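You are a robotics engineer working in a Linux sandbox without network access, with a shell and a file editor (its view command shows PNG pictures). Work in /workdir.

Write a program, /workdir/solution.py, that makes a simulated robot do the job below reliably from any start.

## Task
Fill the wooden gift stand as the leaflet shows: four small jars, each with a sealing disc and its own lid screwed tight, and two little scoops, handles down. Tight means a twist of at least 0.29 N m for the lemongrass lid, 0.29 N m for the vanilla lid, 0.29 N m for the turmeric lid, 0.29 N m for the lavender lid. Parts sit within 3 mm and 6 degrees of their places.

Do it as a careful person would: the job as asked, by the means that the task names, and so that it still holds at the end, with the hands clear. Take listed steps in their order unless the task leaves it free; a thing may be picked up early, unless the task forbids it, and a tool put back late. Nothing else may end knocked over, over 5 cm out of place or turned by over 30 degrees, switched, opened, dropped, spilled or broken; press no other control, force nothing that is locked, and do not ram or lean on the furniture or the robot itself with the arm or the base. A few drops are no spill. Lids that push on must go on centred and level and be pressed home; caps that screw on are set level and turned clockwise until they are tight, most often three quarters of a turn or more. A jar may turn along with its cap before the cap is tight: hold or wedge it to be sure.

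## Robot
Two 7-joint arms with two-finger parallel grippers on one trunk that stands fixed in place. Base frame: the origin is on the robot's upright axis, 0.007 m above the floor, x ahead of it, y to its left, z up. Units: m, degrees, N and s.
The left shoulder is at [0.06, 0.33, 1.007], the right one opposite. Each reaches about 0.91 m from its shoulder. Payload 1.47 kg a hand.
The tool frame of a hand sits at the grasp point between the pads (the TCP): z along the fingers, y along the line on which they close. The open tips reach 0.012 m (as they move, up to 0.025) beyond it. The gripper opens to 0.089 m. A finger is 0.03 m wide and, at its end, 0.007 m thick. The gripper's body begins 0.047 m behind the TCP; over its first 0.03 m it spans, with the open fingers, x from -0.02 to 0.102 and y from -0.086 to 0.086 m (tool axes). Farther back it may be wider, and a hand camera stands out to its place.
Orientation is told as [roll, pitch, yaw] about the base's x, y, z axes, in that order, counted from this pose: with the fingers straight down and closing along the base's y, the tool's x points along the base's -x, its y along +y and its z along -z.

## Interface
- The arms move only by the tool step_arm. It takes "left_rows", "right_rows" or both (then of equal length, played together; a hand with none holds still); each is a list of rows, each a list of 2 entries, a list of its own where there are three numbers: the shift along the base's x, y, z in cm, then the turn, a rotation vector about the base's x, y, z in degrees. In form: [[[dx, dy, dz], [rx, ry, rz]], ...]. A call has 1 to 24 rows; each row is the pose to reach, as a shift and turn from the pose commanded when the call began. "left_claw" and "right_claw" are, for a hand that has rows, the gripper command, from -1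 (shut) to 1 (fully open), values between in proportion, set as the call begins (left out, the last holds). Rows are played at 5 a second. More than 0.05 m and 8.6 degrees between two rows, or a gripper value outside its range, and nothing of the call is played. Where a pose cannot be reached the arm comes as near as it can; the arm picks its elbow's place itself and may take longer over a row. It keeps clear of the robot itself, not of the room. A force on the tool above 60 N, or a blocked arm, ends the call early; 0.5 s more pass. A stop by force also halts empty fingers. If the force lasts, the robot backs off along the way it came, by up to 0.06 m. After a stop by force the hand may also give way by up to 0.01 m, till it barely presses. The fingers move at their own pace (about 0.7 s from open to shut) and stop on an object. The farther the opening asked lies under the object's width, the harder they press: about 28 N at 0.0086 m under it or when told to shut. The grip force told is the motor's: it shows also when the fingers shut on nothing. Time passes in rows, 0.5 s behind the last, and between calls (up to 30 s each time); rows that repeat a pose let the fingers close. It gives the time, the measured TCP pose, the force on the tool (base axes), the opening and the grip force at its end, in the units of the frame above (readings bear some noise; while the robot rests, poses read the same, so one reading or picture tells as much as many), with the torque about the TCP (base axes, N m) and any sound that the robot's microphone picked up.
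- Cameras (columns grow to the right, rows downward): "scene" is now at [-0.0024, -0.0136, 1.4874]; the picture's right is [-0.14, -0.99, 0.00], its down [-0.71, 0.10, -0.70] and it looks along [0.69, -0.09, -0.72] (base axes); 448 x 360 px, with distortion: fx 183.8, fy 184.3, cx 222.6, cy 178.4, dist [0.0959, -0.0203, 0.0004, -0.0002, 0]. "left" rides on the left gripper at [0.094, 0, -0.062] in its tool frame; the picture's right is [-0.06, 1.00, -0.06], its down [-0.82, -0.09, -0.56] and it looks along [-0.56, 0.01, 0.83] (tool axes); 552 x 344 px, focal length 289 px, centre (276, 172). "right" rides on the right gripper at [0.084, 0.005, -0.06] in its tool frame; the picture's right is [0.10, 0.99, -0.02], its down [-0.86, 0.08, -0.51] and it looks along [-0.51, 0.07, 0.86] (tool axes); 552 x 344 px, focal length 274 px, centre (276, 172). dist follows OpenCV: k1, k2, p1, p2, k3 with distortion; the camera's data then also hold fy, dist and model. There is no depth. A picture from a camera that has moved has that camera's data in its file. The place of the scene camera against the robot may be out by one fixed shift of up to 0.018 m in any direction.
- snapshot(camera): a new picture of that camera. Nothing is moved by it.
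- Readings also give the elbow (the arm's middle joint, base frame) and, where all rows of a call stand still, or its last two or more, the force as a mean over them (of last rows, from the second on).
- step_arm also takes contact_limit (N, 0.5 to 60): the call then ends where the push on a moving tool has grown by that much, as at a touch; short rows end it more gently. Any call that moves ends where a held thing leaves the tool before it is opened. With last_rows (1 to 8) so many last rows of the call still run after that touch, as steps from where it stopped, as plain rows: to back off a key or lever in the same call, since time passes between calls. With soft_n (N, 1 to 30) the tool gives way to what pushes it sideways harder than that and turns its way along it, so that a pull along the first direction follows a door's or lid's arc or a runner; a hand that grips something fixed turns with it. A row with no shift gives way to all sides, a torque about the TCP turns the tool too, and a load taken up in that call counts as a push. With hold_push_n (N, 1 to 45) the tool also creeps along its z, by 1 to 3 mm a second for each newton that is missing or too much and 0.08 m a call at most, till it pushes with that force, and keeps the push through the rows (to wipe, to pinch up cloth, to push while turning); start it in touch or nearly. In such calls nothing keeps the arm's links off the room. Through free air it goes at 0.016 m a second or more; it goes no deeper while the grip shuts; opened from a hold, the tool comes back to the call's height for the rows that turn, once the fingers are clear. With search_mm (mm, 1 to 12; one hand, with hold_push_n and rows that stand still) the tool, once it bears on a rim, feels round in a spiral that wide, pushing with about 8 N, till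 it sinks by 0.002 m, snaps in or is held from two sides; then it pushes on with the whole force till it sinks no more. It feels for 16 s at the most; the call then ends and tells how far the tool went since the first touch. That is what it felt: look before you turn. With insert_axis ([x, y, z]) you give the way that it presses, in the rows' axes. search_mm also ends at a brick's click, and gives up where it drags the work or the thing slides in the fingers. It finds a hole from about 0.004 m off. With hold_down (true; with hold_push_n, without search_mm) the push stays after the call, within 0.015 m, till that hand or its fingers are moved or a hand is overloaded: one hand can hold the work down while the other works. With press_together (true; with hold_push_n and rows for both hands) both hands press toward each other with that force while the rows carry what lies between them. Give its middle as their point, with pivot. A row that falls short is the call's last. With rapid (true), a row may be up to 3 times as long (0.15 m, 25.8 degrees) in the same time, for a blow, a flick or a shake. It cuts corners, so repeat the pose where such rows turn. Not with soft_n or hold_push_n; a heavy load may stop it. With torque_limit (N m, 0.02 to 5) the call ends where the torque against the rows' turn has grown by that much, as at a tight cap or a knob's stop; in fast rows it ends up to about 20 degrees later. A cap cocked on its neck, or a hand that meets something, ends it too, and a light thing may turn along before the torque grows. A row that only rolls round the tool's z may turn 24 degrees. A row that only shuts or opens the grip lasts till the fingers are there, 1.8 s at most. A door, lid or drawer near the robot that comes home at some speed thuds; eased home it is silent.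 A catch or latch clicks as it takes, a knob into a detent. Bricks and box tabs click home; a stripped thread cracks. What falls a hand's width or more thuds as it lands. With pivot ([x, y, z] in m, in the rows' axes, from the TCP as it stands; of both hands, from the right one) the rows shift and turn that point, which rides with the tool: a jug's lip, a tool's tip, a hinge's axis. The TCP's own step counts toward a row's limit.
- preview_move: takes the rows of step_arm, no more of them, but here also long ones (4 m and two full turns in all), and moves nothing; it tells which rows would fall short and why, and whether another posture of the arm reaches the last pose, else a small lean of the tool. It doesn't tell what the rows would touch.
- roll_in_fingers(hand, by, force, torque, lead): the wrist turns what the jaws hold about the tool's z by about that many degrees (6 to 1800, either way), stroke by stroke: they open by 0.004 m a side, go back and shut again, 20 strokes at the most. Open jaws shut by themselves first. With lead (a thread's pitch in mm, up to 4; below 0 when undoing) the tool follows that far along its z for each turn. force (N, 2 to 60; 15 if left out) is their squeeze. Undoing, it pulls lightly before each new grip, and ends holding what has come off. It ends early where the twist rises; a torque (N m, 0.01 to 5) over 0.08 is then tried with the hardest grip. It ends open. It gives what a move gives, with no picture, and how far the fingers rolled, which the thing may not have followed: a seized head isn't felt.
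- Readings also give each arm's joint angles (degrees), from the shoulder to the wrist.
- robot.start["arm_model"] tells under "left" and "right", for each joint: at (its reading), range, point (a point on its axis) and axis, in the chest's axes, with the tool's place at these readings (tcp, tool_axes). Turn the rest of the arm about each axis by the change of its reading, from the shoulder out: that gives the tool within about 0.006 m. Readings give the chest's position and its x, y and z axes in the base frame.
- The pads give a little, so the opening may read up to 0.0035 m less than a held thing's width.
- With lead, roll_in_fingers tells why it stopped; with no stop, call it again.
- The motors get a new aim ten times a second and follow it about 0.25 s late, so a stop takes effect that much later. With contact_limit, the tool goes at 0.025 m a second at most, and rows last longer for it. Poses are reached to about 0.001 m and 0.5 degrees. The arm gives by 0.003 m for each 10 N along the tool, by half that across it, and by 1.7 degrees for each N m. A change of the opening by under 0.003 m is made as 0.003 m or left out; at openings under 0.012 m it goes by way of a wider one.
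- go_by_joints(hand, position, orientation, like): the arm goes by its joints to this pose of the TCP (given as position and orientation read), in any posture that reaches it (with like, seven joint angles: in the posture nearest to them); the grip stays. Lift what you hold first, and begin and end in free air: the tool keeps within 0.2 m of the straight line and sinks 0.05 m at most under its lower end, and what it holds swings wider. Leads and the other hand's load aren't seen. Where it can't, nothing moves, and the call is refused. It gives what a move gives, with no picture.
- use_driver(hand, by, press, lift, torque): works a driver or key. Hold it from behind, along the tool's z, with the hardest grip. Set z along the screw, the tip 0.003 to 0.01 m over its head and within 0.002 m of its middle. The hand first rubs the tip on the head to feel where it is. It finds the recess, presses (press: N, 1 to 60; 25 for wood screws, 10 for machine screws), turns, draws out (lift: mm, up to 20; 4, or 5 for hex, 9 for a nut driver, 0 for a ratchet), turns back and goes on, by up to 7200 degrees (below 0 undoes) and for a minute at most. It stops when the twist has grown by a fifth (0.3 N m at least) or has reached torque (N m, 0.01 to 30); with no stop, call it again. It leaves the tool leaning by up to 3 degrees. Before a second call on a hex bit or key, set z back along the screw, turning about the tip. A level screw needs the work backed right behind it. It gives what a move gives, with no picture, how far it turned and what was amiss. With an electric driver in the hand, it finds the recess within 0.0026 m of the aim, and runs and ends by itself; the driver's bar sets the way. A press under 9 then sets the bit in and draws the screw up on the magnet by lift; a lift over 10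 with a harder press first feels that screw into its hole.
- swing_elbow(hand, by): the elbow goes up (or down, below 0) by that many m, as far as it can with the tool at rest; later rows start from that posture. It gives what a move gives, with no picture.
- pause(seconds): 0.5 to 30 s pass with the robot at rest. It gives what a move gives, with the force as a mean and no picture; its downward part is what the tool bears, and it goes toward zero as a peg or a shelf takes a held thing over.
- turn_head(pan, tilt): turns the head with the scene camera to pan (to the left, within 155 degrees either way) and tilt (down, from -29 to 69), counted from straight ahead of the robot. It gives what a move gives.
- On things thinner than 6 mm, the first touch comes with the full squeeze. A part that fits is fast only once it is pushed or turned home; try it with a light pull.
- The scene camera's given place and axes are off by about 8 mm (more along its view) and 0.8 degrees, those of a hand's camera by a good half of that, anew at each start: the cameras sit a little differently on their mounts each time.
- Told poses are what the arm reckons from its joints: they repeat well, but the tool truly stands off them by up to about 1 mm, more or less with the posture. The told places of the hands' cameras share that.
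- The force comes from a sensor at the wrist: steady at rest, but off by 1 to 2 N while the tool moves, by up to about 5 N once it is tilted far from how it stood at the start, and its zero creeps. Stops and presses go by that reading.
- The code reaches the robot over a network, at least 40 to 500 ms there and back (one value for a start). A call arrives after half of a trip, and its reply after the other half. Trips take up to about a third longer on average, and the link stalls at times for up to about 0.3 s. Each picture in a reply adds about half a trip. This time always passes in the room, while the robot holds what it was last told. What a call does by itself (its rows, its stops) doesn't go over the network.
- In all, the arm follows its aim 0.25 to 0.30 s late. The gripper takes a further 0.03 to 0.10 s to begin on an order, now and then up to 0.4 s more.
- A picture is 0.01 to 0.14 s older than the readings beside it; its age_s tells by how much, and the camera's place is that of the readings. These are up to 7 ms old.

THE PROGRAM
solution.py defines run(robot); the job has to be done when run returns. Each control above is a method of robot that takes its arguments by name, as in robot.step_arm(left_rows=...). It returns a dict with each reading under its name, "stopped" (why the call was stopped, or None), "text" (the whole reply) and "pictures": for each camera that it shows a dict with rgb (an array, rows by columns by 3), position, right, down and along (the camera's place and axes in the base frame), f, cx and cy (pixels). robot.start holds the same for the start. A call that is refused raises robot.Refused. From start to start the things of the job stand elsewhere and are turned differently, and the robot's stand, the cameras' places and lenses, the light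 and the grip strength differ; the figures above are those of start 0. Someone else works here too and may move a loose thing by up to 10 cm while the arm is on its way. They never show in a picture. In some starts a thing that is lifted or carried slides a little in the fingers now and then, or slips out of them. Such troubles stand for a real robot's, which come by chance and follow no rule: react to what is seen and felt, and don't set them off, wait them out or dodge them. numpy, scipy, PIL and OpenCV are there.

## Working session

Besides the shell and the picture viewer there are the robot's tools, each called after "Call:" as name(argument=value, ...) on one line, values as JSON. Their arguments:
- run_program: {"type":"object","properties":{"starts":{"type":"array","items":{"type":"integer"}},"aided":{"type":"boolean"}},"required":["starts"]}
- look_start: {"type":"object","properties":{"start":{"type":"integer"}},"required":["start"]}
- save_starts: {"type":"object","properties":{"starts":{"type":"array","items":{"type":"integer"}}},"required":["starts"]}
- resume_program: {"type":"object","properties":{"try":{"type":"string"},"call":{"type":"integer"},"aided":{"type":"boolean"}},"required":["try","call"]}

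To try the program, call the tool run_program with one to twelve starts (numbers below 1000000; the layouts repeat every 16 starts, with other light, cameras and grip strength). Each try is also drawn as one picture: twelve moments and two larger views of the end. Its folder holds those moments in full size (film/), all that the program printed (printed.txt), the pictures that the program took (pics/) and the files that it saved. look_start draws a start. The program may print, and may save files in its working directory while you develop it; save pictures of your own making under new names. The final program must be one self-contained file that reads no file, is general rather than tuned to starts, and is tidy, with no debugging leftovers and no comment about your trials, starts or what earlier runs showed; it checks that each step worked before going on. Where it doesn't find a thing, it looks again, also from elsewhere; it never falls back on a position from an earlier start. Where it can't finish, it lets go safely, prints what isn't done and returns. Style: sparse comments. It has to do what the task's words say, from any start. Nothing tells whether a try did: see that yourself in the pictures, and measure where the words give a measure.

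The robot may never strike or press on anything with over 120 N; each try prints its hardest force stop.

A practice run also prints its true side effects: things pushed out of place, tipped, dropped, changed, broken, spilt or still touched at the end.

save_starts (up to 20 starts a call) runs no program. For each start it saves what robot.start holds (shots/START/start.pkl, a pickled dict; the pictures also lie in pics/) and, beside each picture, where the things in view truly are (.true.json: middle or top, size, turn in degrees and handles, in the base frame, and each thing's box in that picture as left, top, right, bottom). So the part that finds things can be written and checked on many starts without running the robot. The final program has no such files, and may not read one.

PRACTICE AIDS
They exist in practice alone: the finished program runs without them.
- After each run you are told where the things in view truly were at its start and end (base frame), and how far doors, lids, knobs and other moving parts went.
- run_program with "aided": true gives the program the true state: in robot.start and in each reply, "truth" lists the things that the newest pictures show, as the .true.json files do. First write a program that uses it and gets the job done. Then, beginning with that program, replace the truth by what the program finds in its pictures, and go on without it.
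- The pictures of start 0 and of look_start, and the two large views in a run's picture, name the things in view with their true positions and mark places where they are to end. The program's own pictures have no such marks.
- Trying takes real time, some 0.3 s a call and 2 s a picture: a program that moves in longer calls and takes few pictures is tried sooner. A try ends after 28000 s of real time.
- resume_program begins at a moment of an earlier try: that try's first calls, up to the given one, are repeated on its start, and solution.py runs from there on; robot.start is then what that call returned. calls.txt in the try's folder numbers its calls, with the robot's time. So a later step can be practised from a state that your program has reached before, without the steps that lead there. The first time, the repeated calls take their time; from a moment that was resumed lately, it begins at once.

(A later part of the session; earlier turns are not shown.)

View /tmp/a.png

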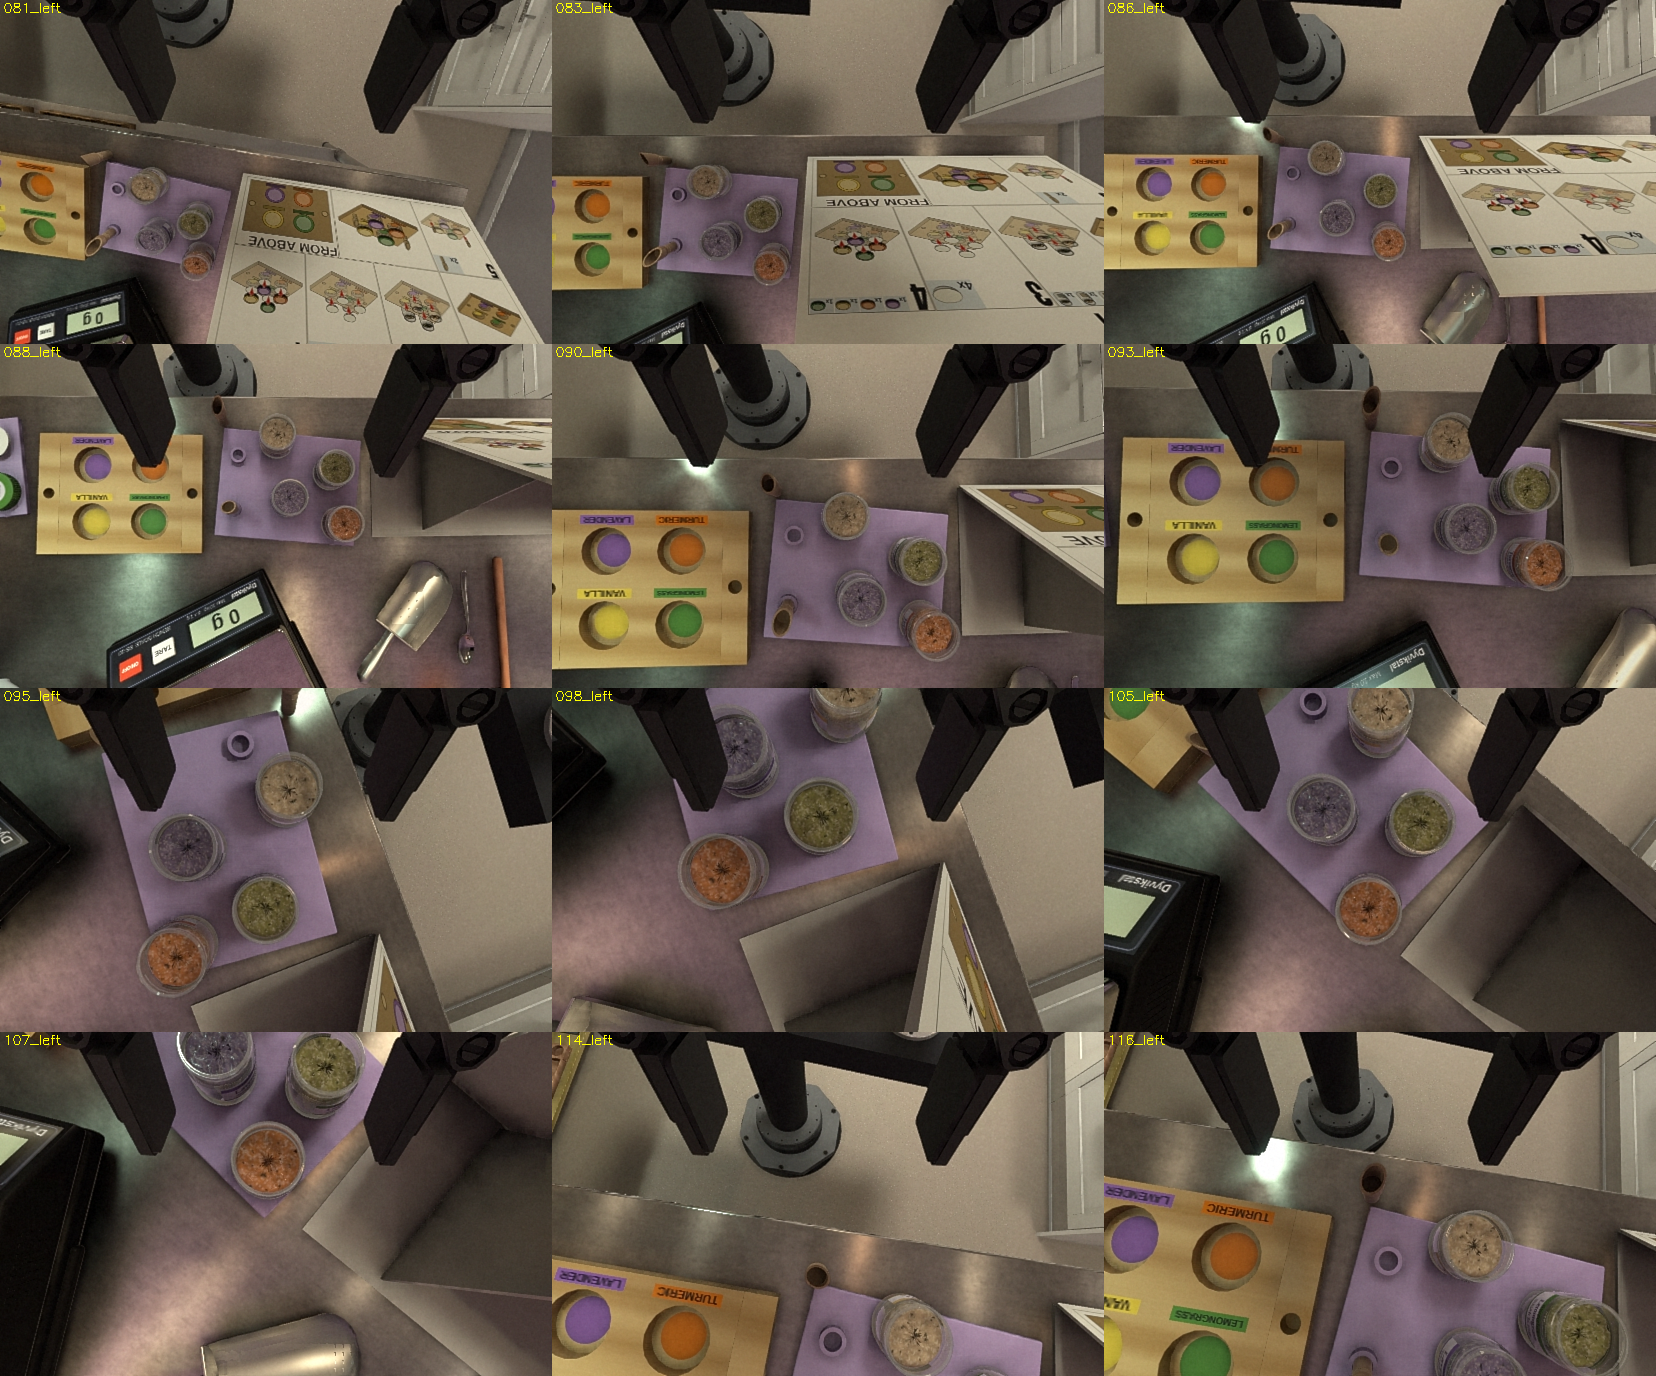

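View /tmp/b.png

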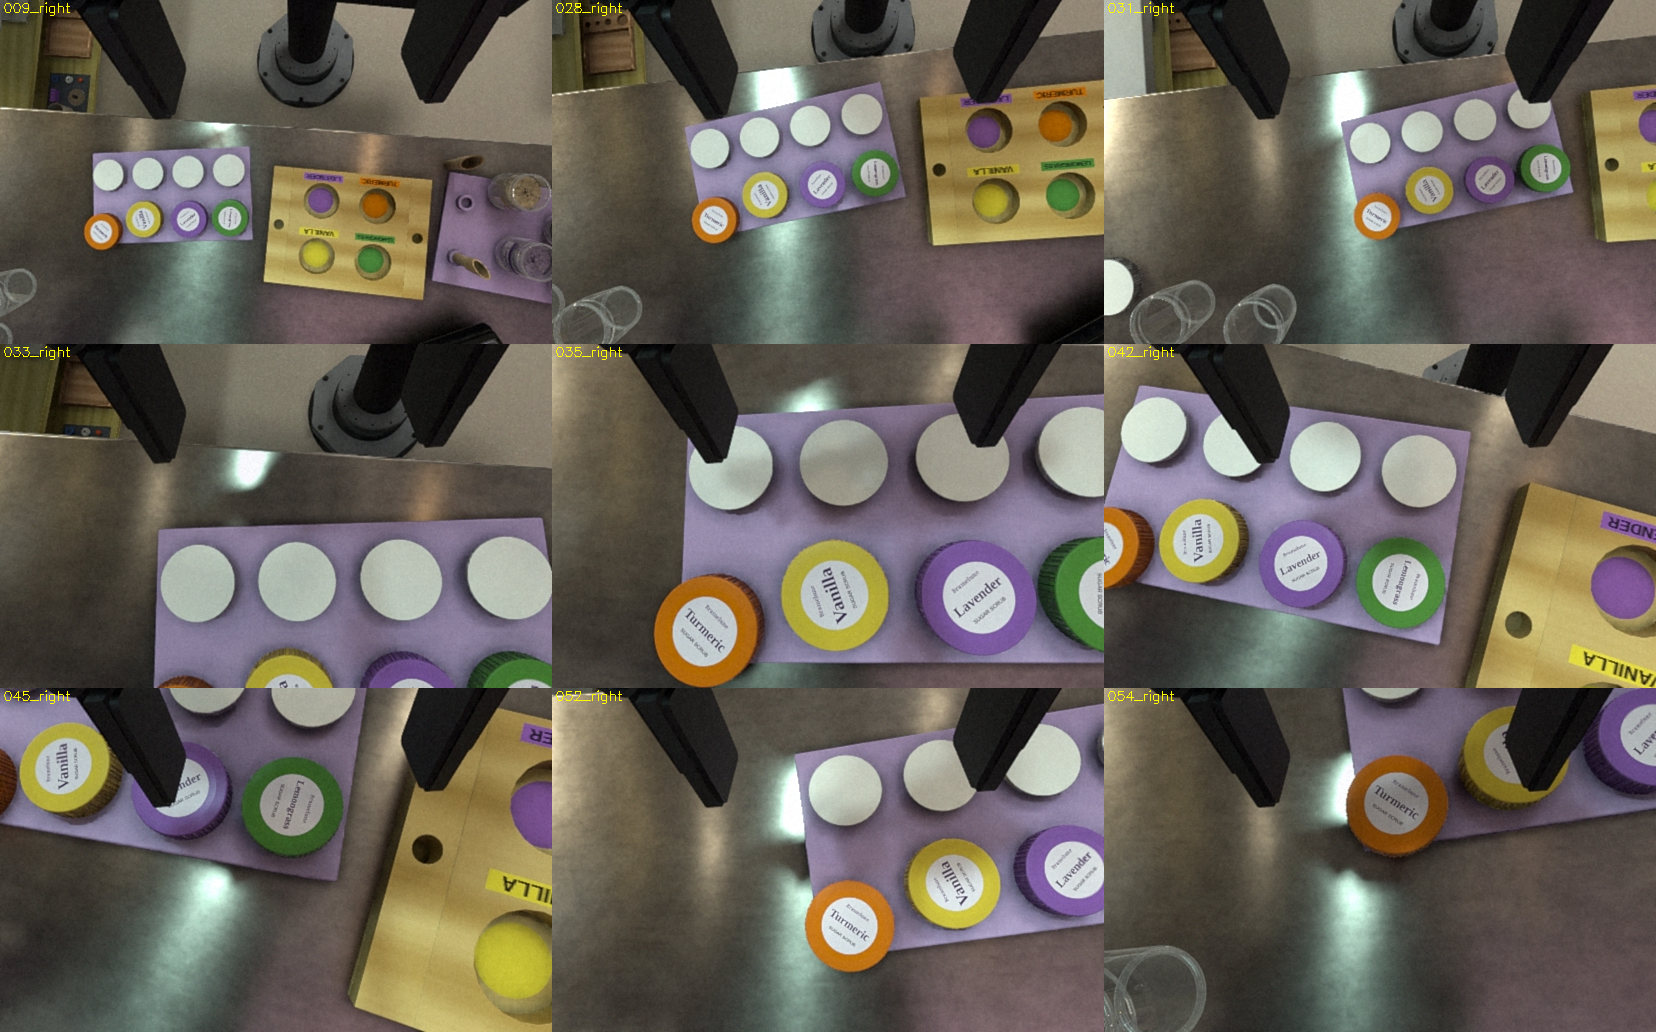

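Call:
run_program(starts=[0,2,3,5,6,7,9,10,11,12,13,14], aided=true)

```text
start 0: the program ran to its end; ended at 139 s after 102 calls; force stops 0; side effects: none; picture: runs/012_start0/film.png
truly, at the start (base frame, m): gift stand middle [0.559, -0.079, 0.902], turned -101.0 degrees; small lemongrass jar middle [0.653, 0.252, 0.924], turned 29.0 degrees; sealing disc middle [0.529, -0.284, 0.905], turned -179.0 degrees; small vanilla jar middle [0.597, 0.147, 0.924], turned -115.0 degrees; sealing disc middle [0.529, -0.352, 0.905], turned -179.0 degrees; small turmeric jar middle [0.522, 0.179, 0.924], turned -84.0 degrees; sealing disc middle [0.53, -0.42, 0.905], turned -179.0 degrees; small lavender jar middle [0.53, 0.281, 0.924], turned 40.0 degrees; sealing disc middle [0.531, -0.489, 0.905], turned -179.0 degrees; little wooden scoop middle [0.497, 0.116, 0.936], turned -65.0 degrees; little wooden scoop middle [0.653, 0.08, 0.928], turned -167.0 degrees; lemongrass lid middle [0.622, -0.344, 0.907], turned 14.0 degrees; vanilla lid middle [0.633, -0.416, 0.907], turned 44.0 degrees; turmeric lid middle [0.596, -0.497, 0.907], turned 14.0 degrees; lavender lid middle [0.595, -0.279, 0.907], turned -58.0 degrees; jar board middle [0.556, 0.188, 0.901], turned -103.0 degrees
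truly, at the end (base frame, m): gift stand middle [0.559, -0.079, 0.902], turned -101.0 degrees; small lemongrass jar middle [0.653, 0.252, 0.924], turned 29.0 degrees; sealing disc middle [0.529, -0.284, 0.905], turned -179.0 degrees; small vanilla jar middle [0.597, 0.147, 0.924], turned -115.0 degrees; sealing disc middle [0.529, -0.352, 0.905], turned -179.0 degrees; small turmeric jar middle [0.522, 0.179, 0.924], turned -84.0 degrees; sealing disc middle [0.53, -0.42, 0.905], turned -179.0 degrees; small lavender jar middle [0.53, 0.281, 0.924], turned 40.0 degrees; sealing disc middle [0.531, -0.489, 0.905], turned -179.0 degrees; little wooden scoop middle [0.497, 0.116, 0.936], turned -65.0 degrees; little wooden scoop middle [0.653, 0.08, 0.928], turned -167.0 degrees; lemongrass lid middle [0.622, -0.344, 0.907], turned 14.0 degrees; vanilla lid middle [0.633, -0.416, 0.907], turned 44.0 degrees; turmeric lid middle [0.596, -0.497, 0.907], turned 14.0 degrees; lavender lid middle [0.595, -0.279, 0.907], turned -58.0 degrees; jar board middle [0.556, 0.188, 0.901], turned -103.0 degrees

start 2: the program ran to its end; ended at 140 s after 100 calls; force stops 0; side effects: none; picture: runs/012_start2/film.png
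truly, at the start (base frame, m): gift stand middle [0.581, -0.164, 0.905], turned -97.0 degrees; small lemongrass jar middle [0.531, 0.15, 0.927], turned -144.0 degrees; sealing disc middle [0.524, -0.35, 0.909], turned 160.0 degrees; small vanilla jar middle [0.518, 0.054, 0.927], turned 129.0 degrees; sealing disc middle [0.499, -0.418, 0.909], turned 160.0 degrees; small turmeric jar middle [0.651, 0.159, 0.927], turned -92.0 degrees; sealing disc middle [0.475, -0.485, 0.909], turned 160.0 degrees; small lavender jar middle [0.603, 0.081, 0.927], turned 175.0 degrees; sealing disc middle [0.451, -0.552, 0.909], turned 160.0 degrees; little wooden scoop middle [0.587, -0.012, 0.939], turned 2.0 degrees; little wooden scoop middle [0.62, -0.013, 0.939], turned -109.0 degrees; lemongrass lid middle [0.554, -0.504, 0.911], turned 13.0 degrees; vanilla lid middle [0.516, -0.576, 0.911], turned 65.0 degrees; turmeric lid middle [0.597, -0.448, 0.911], turned 167.0 degrees; lavender lid middle [0.597, -0.373, 0.911], turned 138.0 degrees; lid board middle [0.527, -0.466, 0.9], turned -110.0 degrees
truly, at the end (base frame, m): gift stand middle [0.581, -0.164, 0.905], turned -97.0 degrees; small lemongrass jar middle [0.531, 0.15, 0.927], turned -144.0 degrees; sealing disc middle [0.524, -0.35, 0.909], turned 160.0 degrees; small vanilla jar middle [0.518, 0.054, 0.927], turned 129.0 degrees; sealing disc middle [0.499, -0.418, 0.909], turned 160.0 degrees; small turmeric jar middle [0.651, 0.159, 0.927], turned -92.0 degrees; sealing disc middle [0.475, -0.485, 0.909], turned 160.0 degrees; small lavender jar middle [0.603, 0.081, 0.927], turned 175.0 degrees; sealing disc middle [0.451, -0.552, 0.909], turned 160.0 degrees; little wooden scoop middle [0.587, -0.012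, 0.939], turned 2.0 degrees; little wooden scoop middle [0.62, -0.013, 0.939], turned -109.0 degrees; lemongrass lid middle [0.554, -0.504, 0.911], turned 13.0 degrees; vanilla lid middle [0.516, -0.576, 0.911], turned 65.0 degrees; turmeric lid middle [0.597, -0.448, 0.911], turned 167.0 degrees; lavender lid middle [0.597, -0.373, 0.911], turned 138.0 degrees; jar board middle [0.599, 0.092, 0.904], turned -98.0 degrees

start 3: the program ran to its end; ended at 159 s after 100 calls; force stops 0; side effects: none; picture: runs/012_start3/film.png
truly, at the start (base frame, m): gift stand middle [0.652, 0.076, 0.9], turned -87.0 degrees; small lemongrass jar middle [0.718, 0.336, 0.922], turned 19.0 degrees; sealing disc middle [0.595, -0.131, 0.903], turned -176.0 degrees; small vanilla jar middle [0.602, 0.322, 0.922], turned -45.0 degrees; sealing disc middle [0.599, -0.201, 0.903], turned -176.0 degrees; small turmeric jar middle [0.75, 0.407, 0.922], turned 142.0 degrees; sealing disc middle [0.604, -0.272, 0.903], turned -176.0 degrees; small lavender jar middle [0.637, 0.404, 0.922], turned 108.0 degrees; sealing disc middle [0.609, -0.342, 0.903], turned -176.0 degrees; little wooden scoop middle [0.688, 0.239, 0.934], turned -86.0 degrees; little wooden scoop middle [0.761, 0.253, 0.926], turned 82.0 degrees; lemongrass lid middle [0.673, -0.125, 0.905], turned -169.0 degrees; vanilla lid middle [0.7, -0.339, 0.905], turned -100.0 degrees; turmeric lid middle [0.69, -0.268, 0.905], turned -96.0 degrees; lavender lid middle [0.671, -0.195, 0.905], turned -79.0 degrees
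truly, at the end (base frame, m): gift stand middle [0.652, 0.076, 0.9], turned -87.0 degrees; small lemongrass jar middle [0.718, 0.336, 0.922], turned 19.0 degrees; sealing disc middle [0.595, -0.131, 0.903], turned -176.0 degrees; small vanilla jar middle [0.602, 0.322, 0.922], turned -45.0 degrees; sealing disc middle [0.599, -0.201, 0.903], turned -176.0 degrees; small turmeric jar middle [0.75, 0.407, 0.922], turned 142.0 degrees; sealing disc middle [0.604, -0.272, 0.903], turned -176.0 degrees; small lavender jar middle [0.637, 0.404, 0.922], turned 108.0 degrees; sealing disc middle [0.609, -0.342, 0.903], turned -176.0 degrees; little wooden scoop middle [0.688, 0.239, 0.934], turned -86.0 degrees; little wooden scoop middle [0.761, 0.253, 0.926], turned 82.0 degrees; lemongrass lid middle [0.673, -0.125, 0.905], turned -169.0 degrees; vanilla lid middle [0.7, -0.339, 0.905], turned -100.0 degrees; turmeric lid middle [0.69, -0.268, 0.905], turned -96.0 degrees; lavender lid middle [0.671, -0.195, 0.905], turned -79.0 degrees; power key middle [0.867, 0.23, 0.955], slid to -0.0 (shut 0.0, open 0.002)
truly, parts that move: power key slides from 0 (shut) to 2 (open) mm: -0 at the start, -0 to -0 on the way, -0 at the end

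start 5: the program ran to its end; ended at 151 s after 100 calls; force stops 0; side effects: none; picture: runs/012_start5/film.png
truly, at the start (base frame, m): gift stand middle [0.624, -0.044, 0.907], turned -88.0 degrees; small lemongrass jar middle [0.558, 0.178, 0.929], turned -117.0 degrees; sealing disc middle [0.59, -0.224, 0.911], turned -177.0 degrees; small vanilla jar middle [0.675, 0.177, 0.929], turned 140.0 degrees; sealing disc middle [0.594, -0.298, 0.911], turned -177.0 degrees; small turmeric jar middle [0.693, 0.273, 0.929], turned 68.0 degrees; sealing disc middle [0.598, -0.371, 0.911], turned -177.0 degrees; small lavender jar middle [0.597, 0.269, 0.929], turned 81.0 degrees; sealing disc middle [0.602, -0.445, 0.911], turned -177.0 degrees; little wooden scoop middle [0.618, 0.117, 0.941], turned 38.0 degrees; little wooden scoop middle [0.601, 0.209, 0.941], turned -125.0 degrees; lemongrass lid middle [0.657, -0.215, 0.912], turned -87.0 degrees; vanilla lid middle [0.707, -0.444, 0.912], turned -100.0 degrees; turmeric lid middle [0.668, -0.38, 0.912], turned -97.0 degrees; lavender lid middle [0.677, -0.301, 0.912], turned 121.0 degrees; jar leaflet middle [0.608, 0.558, 1.03], turned -87.0 degrees
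truly, at the end (base frame, m): gift stand middle [0.624, -0.044, 0.907], turned -88.0 degrees; small lemongrass jar middle [0.558, 0.178, 0.929], turned -117.0 degrees; sealing disc middle [0.59, -0.224, 0.911], turned -177.0 degrees; small vanilla jar middle [0.675, 0.177, 0.929], turned 140.0 degrees; sealing disc middle [0.594, -0.298, 0.911], turned -177.0 degrees; small turmeric jar middle [0.693, 0.273, 0.929], turned 68.0 degrees; sealing disc middle [0.598, -0.371, 0.911], turned -177.0 degrees; small lavender jar middle [0.597, 0.269, 0.929], turned 81.0 degrees; sealing disc middle [0.602, -0.445, 0.911], turned -177.0 degrees; little wooden scoop middle [0.618, 0.117, 0.941], turned 38.0 degrees; little wooden scoop middle [0.601, 0.209, 0.941], turned -125.0 degrees; lemongrass lid middle [0.657, -0.215, 0.912], turned -87.0 degrees; vanilla lid middle [0.707, -0.444, 0.912], turned -100.0 degrees; turmeric lid middle [0.668, -0.38, 0.912], turned -97.0 degrees; lavender lid middle [0.677, -0.301, 0.912], turned 121.0 degrees; jar board middle [0.635, 0.213, 0.906], turned -92.0 degrees
truly, parts that move: power key slides from 0 (shut) to 2 (open) mm: -0 at the start, -0 to -0 on the way, -0 at the end

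start 6: the program crashed; ended at 107 s after 80 calls; force stops 0; side effects: none; picture: runs/012_start6/film.png
truly, at the start (base frame, m): gift stand middle [0.653, 0.075, 0.916], turned -82.0 degrees; small lemongrass jar middle [0.591, 0.414, 0.938], turned -33.0 degrees; sealing disc middle [0.577, -0.106, 0.919], turned -173.0 degrees; small vanilla jar middle [0.699, 0.333, 0.938], turned -134.0 degrees; sealing disc middle [0.586, -0.173, 0.919], turned -173.0 degrees; small turmeric jar middle [0.587, 0.316, 0.938], turned 10.0 degrees; sealing disc middle [0.594, -0.24, 0.919], turned -173.0 degrees; small lavender jar middle [0.67, 0.41, 0.938], turned -145.0 degrees; sealing disc middle [0.603, -0.307, 0.919], turned -173.0 degrees; little wooden scoop middle [0.573, 0.245, 0.95], turned -96.0 degrees; little wooden scoop middle [0.589, 0.23, 0.95], turned -177.0 degrees; lemongrass lid middle [0.689, -0.302, 0.921], turned 131.0 degrees; vanilla lid middle [0.644, -0.097, 0.921], turned 10.0 degrees; turmeric lid middle [0.66, -0.239, 0.921], turned -74.0 degrees; lavender lid middle [0.664, -0.163, 0.921], turned -101.0 degrees; jar lid middle [0.777, -0.679, 0.914], turned -37.0 degrees
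truly, at the end (base frame, m): gift stand middle [0.653, 0.075, 0.916], turned -82.0 degrees; small lemongrass jar middle [0.591, 0.414, 0.938], turned -33.0 degrees; sealing disc middle [0.577, -0.106, 0.919], turned -173.0 degrees; small vanilla jar middle [0.699, 0.333, 0.938], turned -134.0 degrees; sealing disc middle [0.586, -0.173, 0.919], turned -173.0 degrees; small turmeric jar middle [0.587, 0.316, 0.938], turned 10.0 degrees; sealing disc middle [0.594, -0.24, 0.919], turned -173.0 degrees; small lavender jar middle [0.67, 0.41, 0.938], turned -145.0 degrees; sealing disc middle [0.603, -0.307, 0.919], turned -173.0 degrees; little wooden scoop middle [0.573, 0.245, 0.95], turned -96.0 degrees; little wooden scoop middle [0.589, 0.23, 0.95], turned -177.0 degrees; lemongrass lid middle [0.689, -0.302, 0.921], turned 131.0 degrees; vanilla lid middle [0.644, -0.097, 0.921], turned 10.0 degrees; turmeric lid middle [0.66, -0.239, 0.921], turned -74.0 degrees; lavender lid middle [0.664, -0.163, 0.921], turned -101.0 degrees; jar lid middle [0.777, -0.679, 0.914], turned -37.0 degrees
truly, parts that move: power key slides from 0 (shut) to 2 (open) mm: -0 at the start, -0 to -0 on the way, -0 at the end
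Traceback (most recent call last):
  File "solution.py", line 551, in run
    try: (globals().get('dev_run') or _run)(_W)
         ~~~~~~~~~~~~~~~~~~~~~~~~~~~~~~~~~~^^^^
  File "solution.py", line 598, in dev_run
    L=robot.known['jar leaflet']; ly=L['yaw']+90; leaf=Leaflet(np.array([*L['centre'][:2],stand.table])-.0965*heading(ly)-.21*heading(ly+90),ly)
      ~~~~~~~~~~~^^^^^^^^^^^^^^^
KeyError: 'jar leaflet'

start 7: the program ran to its end; ended at 132 s after 100 calls; force stops 0; side effects: none; picture: runs/012_start7/film.png
truly, at the start (base frame, m): gift stand middle [0.601, -0.16, 0.912], turned -87.0 degrees; small lemongrass jar middle [0.694, 0.086, 0.934], turned -41.0 degrees; sealing disc middle [0.589, -0.342, 0.916], turned 171.0 degrees; small vanilla jar middle [0.595, 0.158, 0.934], turned 178.0 degrees; sealing disc middle [0.579, -0.408, 0.916], turned 171.0 degrees; small turmeric jar middle [0.689, 0.156, 0.934], turned 14.0 degrees; sealing disc middle [0.569, -0.474, 0.916], turned 171.0 degrees; small lavender jar middle [0.56, 0.096, 0.934], turned -20.0 degrees; sealing disc middle [0.559, -0.54, 0.916], turned 171.0 degrees; little wooden scoop middle [0.534, 0.0, 0.938], turned 168.0 degrees; little wooden scoop middle [0.668, -0.003, 0.946], turned 160.0 degrees; lemongrass lid middle [0.661, -0.351, 0.918], turned -50.0 degrees; vanilla lid middle [0.663, -0.568, 0.918], turned -82.0 degrees; turmeric lid middle [0.649, -0.5, 0.918], turned -161.0 degrees; lavender lid middle [0.677, -0.421, 0.918], turned 173.0 degrees
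truly, at the end (base frame, m): gift stand middle [0.601, -0.16, 0.912], turned -87.0 degrees; small lemongrass jar middle [0.694, 0.086, 0.934], turned -41.0 degrees; sealing disc middle [0.589, -0.342, 0.916], turned 171.0 degrees; small vanilla jar middle [0.595, 0.158, 0.934], turned 178.0 degrees; sealing disc middle [0.579, -0.408, 0.916], turned 171.0 degrees; small turmeric jar middle [0.689, 0.156, 0.934], turned 14.0 degrees; sealing disc middle [0.569, -0.474, 0.916], turned 171.0 degrees; small lavender jar middle [0.56, 0.096, 0.934], turned -20.0 degrees; sealing disc middle [0.559, -0.54, 0.916], turned 171.0 degrees; little wooden scoop middle [0.534, 0.0, 0.938], turned 168.0 degrees; little wooden scoop middle [0.668, -0.003, 0.946], turned 160.0 degrees; lemongrass lid middle [0.661, -0.351, 0.918], turned -50.0 degrees; vanilla lid middle [0.663, -0.568, 0.918], turned -82.0 degrees; turmeric lid middle [0.649, -0.5, 0.918], turned -161.0 degrees; lavender lid middle [0.677, -0.421, 0.918], turned 173.0 degrees; tare key middle [0.809, 0.014, 0.967], slid to -0.0 (shut 0.0, open 0.002)
truly, parts that move: power key slides from 0 (shut) to 2 (open) mm: -0 at the start, -0 to -0 on the way, -0 at the end; tare key slides from 0 (shut) to 2 (open) mm: -0 at the start, -0 to -0 on the way, -0 at the end

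start 9: the program ran to its end; ended at 137 s after 100 calls; force stops 0; side effects: none; picture: runs/012_start9/film.png
truly, at the start (base frame, m): gift stand middle [0.511, 0.03, 0.905], turned -87.0 degrees; small lemongrass jar middle [0.503, 0.256, 0.927], turned -101.0 degrees; sealing disc middle [0.49, -0.15, 0.909], turned -178.0 degrees; small vanilla jar middle [0.491, 0.351, 0.927], turned -106.0 degrees; sealing disc middle [0.493, -0.224, 0.909], turned -178.0 degrees; small turmeric jar middle [0.57, 0.277, 0.927], turned 18.0 degrees; sealing disc middle [0.495, -0.299, 0.909], turned -178.0 degrees; small lavender jar middle [0.583, 0.343, 0.927], turned 134.0 degrees; sealing disc middle [0.498, -0.373, 0.909], turned -178.0 degrees; little wooden scoop middle [0.459, 0.191, 0.939], turned -93.0 degrees; little wooden scoop middle [0.583, 0.185, 0.939], turned -100.0 degrees; lemongrass lid middle [0.58, -0.208, 0.911], turned 62.0 degrees; vanilla lid middle [0.582, -0.305, 0.911], turned -84.0 degrees; turmeric lid middle [0.616, -0.403, 0.907], turned -116.0 degrees; lavender lid middle [0.557, -0.142, 0.911], turned -70.0 degrees; jar board middle [0.528, 0.284, 0.904], turned -88.0 degrees
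truly, at the end (base frame, m): gift stand middle [0.511, 0.03, 0.905], turned -87.0 degrees; small lemongrass jar middle [0.503, 0.256, 0.927], turned -101.0 degrees; sealing disc middle [0.49, -0.15, 0.909], turned -178.0 degrees; small vanilla jar middle [0.491, 0.351, 0.927], turned -106.0 degrees; sealing disc middle [0.493, -0.224, 0.909], turned -178.0 degrees; small turmeric jar middle [0.57, 0.277, 0.927], turned 18.0 degrees; sealing disc middle [0.495, -0.299, 0.909], turned -178.0 degrees; small lavender jar middle [0.583, 0.343, 0.927], turned 134.0 degrees; sealing disc middle [0.498, -0.373, 0.909], turned -178.0 degrees; little wooden scoop middle [0.459, 0.191, 0.939], turned -93.0 degrees; little wooden scoop middle [0.583, 0.185, 0.939], turned -100.0 degrees; lemongrass lid middle [0.58, -0.208, 0.911], turned 62.0 degrees; vanilla lid middle [0.582, -0.305, 0.911], turned -84.0 degrees; turmeric lid middle [0.616, -0.403, 0.907], turned -116.0 degrees; lavender lid middle [0.557, -0.142, 0.911], turned -70.0 degrees; tare key middle [0.707, 0.189, 0.96], slid to -0.0 (shut 0.0, open 0.002)
truly, parts that move: power key slides from 0 (shut) to 2 (open) mm: -0 at the start, -0 to -0 on the way, -0 at the end; tare key slides from 0 (shut) to 2 (open) mm: -0 at the start, -0 to -0 on the way, -0 at the end

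start 10: the program ran to its end; ended at 167 s after 100 calls; force stops 0; side effects: none; picture: runs/012_start10/film.png
truly, at the start (base frame, m): gift stand middle [0.667, -0.141, 0.906], turned -95.0 degrees; small lemongrass jar middle [0.604, 0.134, 0.928], turned -151.0 degrees; sealing disc middle [0.585, -0.31, 0.91], turned 173.0 degrees; small vanilla jar middle [0.611, 0.214, 0.928], turned -157.0 degrees; sealing disc middle [0.577, -0.374, 0.91], turned 173.0 degrees; small turmeric jar middle [0.715, 0.106, 0.928], turned 103.0 degrees; sealing disc middle [0.568, -0.439, 0.91], turned 173.0 degrees; small lavender jar middle [0.731, 0.186, 0.928], turned -41.0 degrees; sealing disc middle [0.56, -0.503, 0.91], turned 173.0 degrees; little wooden scoop middle [0.645, 0.039, 0.94], turned 114.0 degrees; little wooden scoop middle [0.708, 0.047, 0.94], turned -98.0 degrees; lemongrass lid middle [0.655, -0.385, 0.912], turned -21.0 degrees; vanilla lid middle [0.653, -0.314, 0.912], turned -122.0 degrees; turmeric lid middle [0.68, -0.558, 0.908], turned 44.0 degrees; lavender lid middle [0.642, -0.467, 0.912], turned -50.0 degrees; jar leaflet middle [0.707, 0.472, 1.03], turned -96.0 degrees
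truly, at the end (base frame, m): gift stand middle [0.667, -0.141, 0.906], turned -95.0 degrees; small lemongrass jar middle [0.604, 0.134, 0.928], turned -151.0 degrees; sealing disc middle [0.585, -0.31, 0.91], turned 173.0 degrees; small vanilla jar middle [0.611, 0.214, 0.928], turned -157.0 degrees; sealing disc middle [0.577, -0.374, 0.91], turned 173.0 degrees; small turmeric jar middle [0.715, 0.106, 0.928], turned 103.0 degrees; sealing disc middle [0.568, -0.439, 0.91], turned 173.0 degrees; small lavender jar middle [0.731, 0.186, 0.928], turned -41.0 degrees; sealing disc middle [0.56, -0.503, 0.91], turned 173.0 degrees; little wooden scoop middle [0.645, 0.039, 0.94], turned 114.0 degrees; little wooden scoop middle [0.708, 0.047, 0.94], turned -98.0 degrees; lemongrass lid middle [0.655, -0.385, 0.912], turned -21.0 degrees; vanilla lid middle [0.653, -0.314, 0.912], turned -122.0 degrees; turmeric lid middle [0.68, -0.558, 0.908], turned 44.0 degrees; lavender lid middle [0.642, -0.467, 0.912], turned -50.0 degrees; jar board middle [0.679, 0.135, 0.905], turned -98.0 degrees
truly, parts that move: power key slides from 0 (shut) to 2 (open) mm: -0 at the start, -0 to -0 on the way, -0 at the end

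start 11: the program ran to its end; ended at 145 s after 100 calls; force stops 0; side effects: none; picture: runs/012_start11/film.png
truly, at the start (base frame, m): gift stand middle [0.594, -0.083, 0.913], turned -99.0 degrees; small lemongrass jar middle [0.643, 0.117, 0.935], turned -146.0 degrees; sealing disc middle [0.546, -0.309, 0.916], turned -175.0 degrees; small vanilla jar middle [0.689, 0.206, 0.935], turned -171.0 degrees; sealing disc middle [0.552, -0.382, 0.916], turned -175.0 degrees; small turmeric jar middle [0.56, 0.164, 0.935], turned 51.0 degrees; sealing disc middle [0.559, -0.454, 0.916], turned -175.0 degrees; small lavender jar middle [0.617, 0.217, 0.935], turned -57.0 degrees; sealing disc middle [0.565, -0.527, 0.916], turned -175.0 degrees; little wooden scoop middle [0.534, 0.083, 0.947], turned -5.0 degrees; little wooden scoop middle [0.589, 0.108, 0.947], turned 141.0 degrees; lemongrass lid middle [0.635, -0.448, 0.918], turned 23.0 degrees; vanilla lid middle [0.622, -0.303, 0.918], turned -108.0 degrees; turmeric lid middle [0.629, -0.375, 0.918], turned -48.0 degrees; lavender lid middle [0.636, -0.531, 0.918], turned 3.0 degrees; jar leaflet middle [0.664, 0.507, 1.036], turned -95.0 degrees
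truly, at the end (base frame, m): gift stand middle [0.594, -0.083, 0.913], turned -99.0 degrees; small lemongrass jar middle [0.643, 0.117, 0.935], turned -146.0 degrees; sealing disc middle [0.546, -0.309, 0.916], turned -175.0 degrees; small vanilla jar middle [0.689, 0.206, 0.935], turned -171.0 degrees; sealing disc middle [0.552, -0.382, 0.916], turned -175.0 degrees; small turmeric jar middle [0.56, 0.164, 0.935], turned 51.0 degrees; sealing disc middle [0.559, -0.454, 0.916], turned -175.0 degrees; small lavender jar middle [0.617, 0.217, 0.935], turned -57.0 degrees; sealing disc middle [0.565, -0.527, 0.916], turned -175.0 degrees; little wooden scoop middle [0.534, 0.083, 0.947], turned -5.0 degrees; little wooden scoop middle [0.589, 0.108, 0.947], turned 141.0 degrees; lemongrass lid middle [0.635, -0.448, 0.918], turned 23.0 degrees; vanilla lid middle [0.622, -0.303, 0.918], turned -108.0 degrees; turmeric lid middle [0.629, -0.375, 0.918], turned -48.0 degrees; lavender lid middle [0.636, -0.531, 0.918], turned 3.0 degrees; jar board middle [0.619, 0.165, 0.912], turned -99.0 degrees
truly, parts that move: tare key slides from 0 (shut) to 2 (open) mm: -0 at the start, -0 to -0 on the way, -0 at the end; power key slides from 0 (shut) to 2 (open) mm: -0 at the start, -0 to -0 on the way, -0 at the end

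start 12: the program ran to its end; ended at 141 s after 100 calls; force stops 0; side effects: none; picture: runs/012_start12/film.png
truly, at the start (base frame, m): gift stand middle [0.687, 0.054, 0.903], turned -92.0 degrees; small lemongrass jar middle [0.737, 0.284, 0.925], turned -27.0 degrees; sealing disc middle [0.663, -0.134, 0.907], turned 171.0 degrees; small vanilla jar middle [0.576, 0.398, 0.917], turned 106.0 degrees; sealing disc middle [0.652, -0.206, 0.907], turned 171.0 degrees; small turmeric jar middle [0.731, 0.369, 0.925], turned 8.0 degrees; sealing disc middle [0.64, -0.279, 0.907], turned 171.0 degrees; small lavender jar middle [0.615, 0.3, 0.925], turned 115.0 degrees; sealing disc middle [0.629, -0.351, 0.907], turned 171.0 degrees; little wooden scoop middle [0.624, 0.241, 0.937], turned 70.0 degrees; little wooden scoop middle [0.674, 0.336, 0.937], turned 137.0 degrees; lemongrass lid middle [0.696, -0.366, 0.909], turned -115.0 degrees; vanilla lid middle [0.729, -0.285, 0.909], turned 142.0 degrees; turmeric lid middle [0.751, -0.146, 0.909], turned 14.0 degrees; lavender lid middle [0.716, -0.216, 0.909], turned -42.0 degrees
truly, at the end (base frame, m): gift stand middle [0.687, 0.054, 0.903], turned -92.0 degrees; small lemongrass jar middle [0.737, 0.284, 0.925], turned -27.0 degrees; sealing disc middle [0.663, -0.134, 0.907], turned 171.0 degrees; small vanilla jar middle [0.576, 0.398, 0.917], turned 106.0 degrees; sealing disc middle [0.652, -0.206, 0.907], turned 171.0 degrees; small turmeric jar middle [0.731, 0.369, 0.925], turned 8.0 degrees; sealing disc middle [0.64, -0.279, 0.907], turned 171.0 degrees; small lavender jar middle [0.615, 0.3, 0.925], turned 115.0 degrees; sealing disc middle [0.629, -0.351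, 0.907], turned 171.0 degrees; little wooden scoop middle [0.624, 0.241, 0.937], turned 70.0 degrees; little wooden scoop middle [0.674, 0.336, 0.937], turned 137.0 degrees; lemongrass lid middle [0.696, -0.366, 0.909], turned -115.0 degrees; vanilla lid middle [0.729, -0.285, 0.909], turned 142.0 degrees; turmeric lid middle [0.751, -0.146, 0.909], turned 14.0 degrees; lavender lid middle [0.716, -0.216, 0.909], turned -42.0 degrees; jar board middle [0.682, 0.314, 0.902], turned -102.0 degrees
truly, parts that move: power key slides from 0 (shut) to 2 (open) mm: -0 at the start, -0 to -0 on the way, -0 at the end

start 13: the program ran to its end; ended at 135 s after 100 calls; force stops 0; side effects: none; picture: runs/012_start13/film.png
truly, at the start (base frame, m): gift stand middle [0.534, -0.079, 0.902], turned -93.0 degrees; small lemongrass jar middle [0.504, 0.155, 0.924], turned -128.0 degrees; sealing disc middle [0.532, -0.272, 0.906], turned 176.0 degrees; small vanilla jar middle [0.582, 0.169, 0.924], turned -100.0 degrees; sealing disc middle [0.527, -0.345, 0.906], turned 176.0 degrees; small turmeric jar middle [0.495, 0.252, 0.924], turned -88.0 degrees; sealing disc middle [0.522, -0.418, 0.906], turned 176.0 degrees; small lavender jar middle [0.594, 0.244, 0.924], turned -53.0 degrees; sealing disc middle [0.517, -0.491, 0.906], turned 176.0 degrees; little wooden scoop middle [0.504, 0.098, 0.936], turned 156.0 degrees; little wooden scoop middle [0.585, 0.119, 0.936], turned -106.0 degrees; lemongrass lid middle [0.621, -0.349, 0.908], turned 35.0 degrees; vanilla lid middle [0.611, -0.262, 0.908], turned 41.0 degrees; turmeric lid middle [0.631, -0.521, 0.906], turned 25.0 degrees; lavender lid middle [0.599, -0.415, 0.908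], turned -102.0 degrees; jar board middle [0.546, 0.18, 0.901], turned -90.0 degrees
truly, at the end (base frame, m): gift stand middle [0.534, -0.079, 0.902], turned -93.0 degrees; small lemongrass jar middle [0.504, 0.155, 0.924], turned -128.0 degrees; sealing disc middle [0.532, -0.272, 0.906], turned 176.0 degrees; small vanilla jar middle [0.582, 0.169, 0.924], turned -100.0 degrees; sealing disc middle [0.527, -0.345, 0.906], turned 176.0 degrees; small turmeric jar middle [0.495, 0.252, 0.924], turned -88.0 degrees; sealing disc middle [0.522, -0.418, 0.906], turned 176.0 degrees; small lavender jar middle [0.594, 0.244, 0.924], turned -53.0 degrees; sealing disc middle [0.517, -0.491, 0.906], turned 176.0 degrees; little wooden scoop middle [0.504, 0.098, 0.936], turned 156.0 degrees; little wooden scoop middle [0.585, 0.119, 0.936], turned -106.0 degrees; lemongrass lid middle [0.621, -0.349, 0.908], turned 35.0 degrees; vanilla lid middle [0.611, -0.262, 0.908], turned 41.0 degrees; turmeric lid middle [0.631, -0.521, 0.906], turned 25.0 degrees; lavender lid middle [0.599, -0.415, 0.908], turned -102.0 degrees; jar board middle [0.546, 0.18, 0.901], turned -90.0 degrees
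truly, parts that move: power key slides from 0 (shut) to 2 (open) mm: -0 at the start, -0 to -0 on the way, -0 at the end

start 14: the program ran to its end; ended at 147 s after 100 calls; force stops 0; side effects: none; picture: runs/012_start14/film.png
truly, at the start (base frame, m): gift stand middle [0.612, 0.03, 0.91], turned -92.0 degrees; small lemongrass jar middle [0.582, 0.269, 0.932], turned 179.0 degrees; sealing disc middle [0.616, -0.155, 0.914], turned -175.0 degrees; small vanilla jar middle [0.636, 0.36, 0.932], turned -67.0 degrees; sealing disc middle [0.622, -0.225, 0.914], turned -175.0 degrees; small turmeric jar middle [0.525, 0.363, 0.932], turned 166.0 degrees; sealing disc middle [0.629, -0.295, 0.914], turned -175.0 degrees; small lavender jar middle [0.693, 0.266, 0.932], turned 61.0 degrees; sealing disc middle [0.635, -0.365, 0.914], turned -175.0 degrees; little wooden scoop middle [0.573, 0.204, 0.944], turned -82.0 degrees; little wooden scoop middle [0.637, 0.212, 0.944], turned 169.0 degrees; lemongrass lid middle [0.692, -0.149, 0.916], turned 51.0 degrees; vanilla lid middle [0.715, -0.287, 0.916], turned -138.0 degrees; turmeric lid middle [0.704, -0.358, 0.916], turned 89.0 degrees; lavender lid middle [0.709, -0.217, 0.916], turned 155.0 degrees; jar board middle [0.612, 0.288, 0.909], turned -88.0 degrees
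truly, at the end (base frame, m): gift stand middle [0.612, 0.03, 0.91], turned -92.0 degrees; small lemongrass jar middle [0.582, 0.269, 0.932], turned 179.0 degrees; sealing disc middle [0.616, -0.155, 0.914], turned -175.0 degrees; small vanilla jar middle [0.636, 0.36, 0.932], turned -67.0 degrees; sealing disc middle [0.622, -0.225, 0.914], turned -175.0 degrees; small turmeric jar middle [0.525, 0.363, 0.932], turned 166.0 degrees; sealing disc middle [0.629, -0.295, 0.914], turned -175.0 degrees; small lavender jar middle [0.693, 0.266, 0.932], turned 61.0 degrees; sealing disc middle [0.635, -0.365, 0.914], turned -175.0 degrees; little wooden scoop middle [0.573, 0.204, 0.944], turned -82.0 degrees; little wooden scoop middle [0.637, 0.212, 0.944], turned 169.0 degrees; lemongrass lid middle [0.692, -0.149, 0.916], turned 51.0 degrees; vanilla lid middle [0.715, -0.287, 0.916], turned -138.0 degrees; turmeric lid middle [0.704, -0.358, 0.916], turned 89.0 degrees; lavender lid middle [0.709, -0.217, 0.916], turned 155.0 degrees; jar board middle [0.612, 0.288, 0.909], turned -88.0 degrees
truly, parts that move: power key slides from 0 (shut) to 2 (open) mm: -0 at the start, -0 to -0 on the way, -0 at the end; tare key slides from 0 (shut) to 2 (open) mm: -0 at the start, -0 to -0 on the way, -0 at the end
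```

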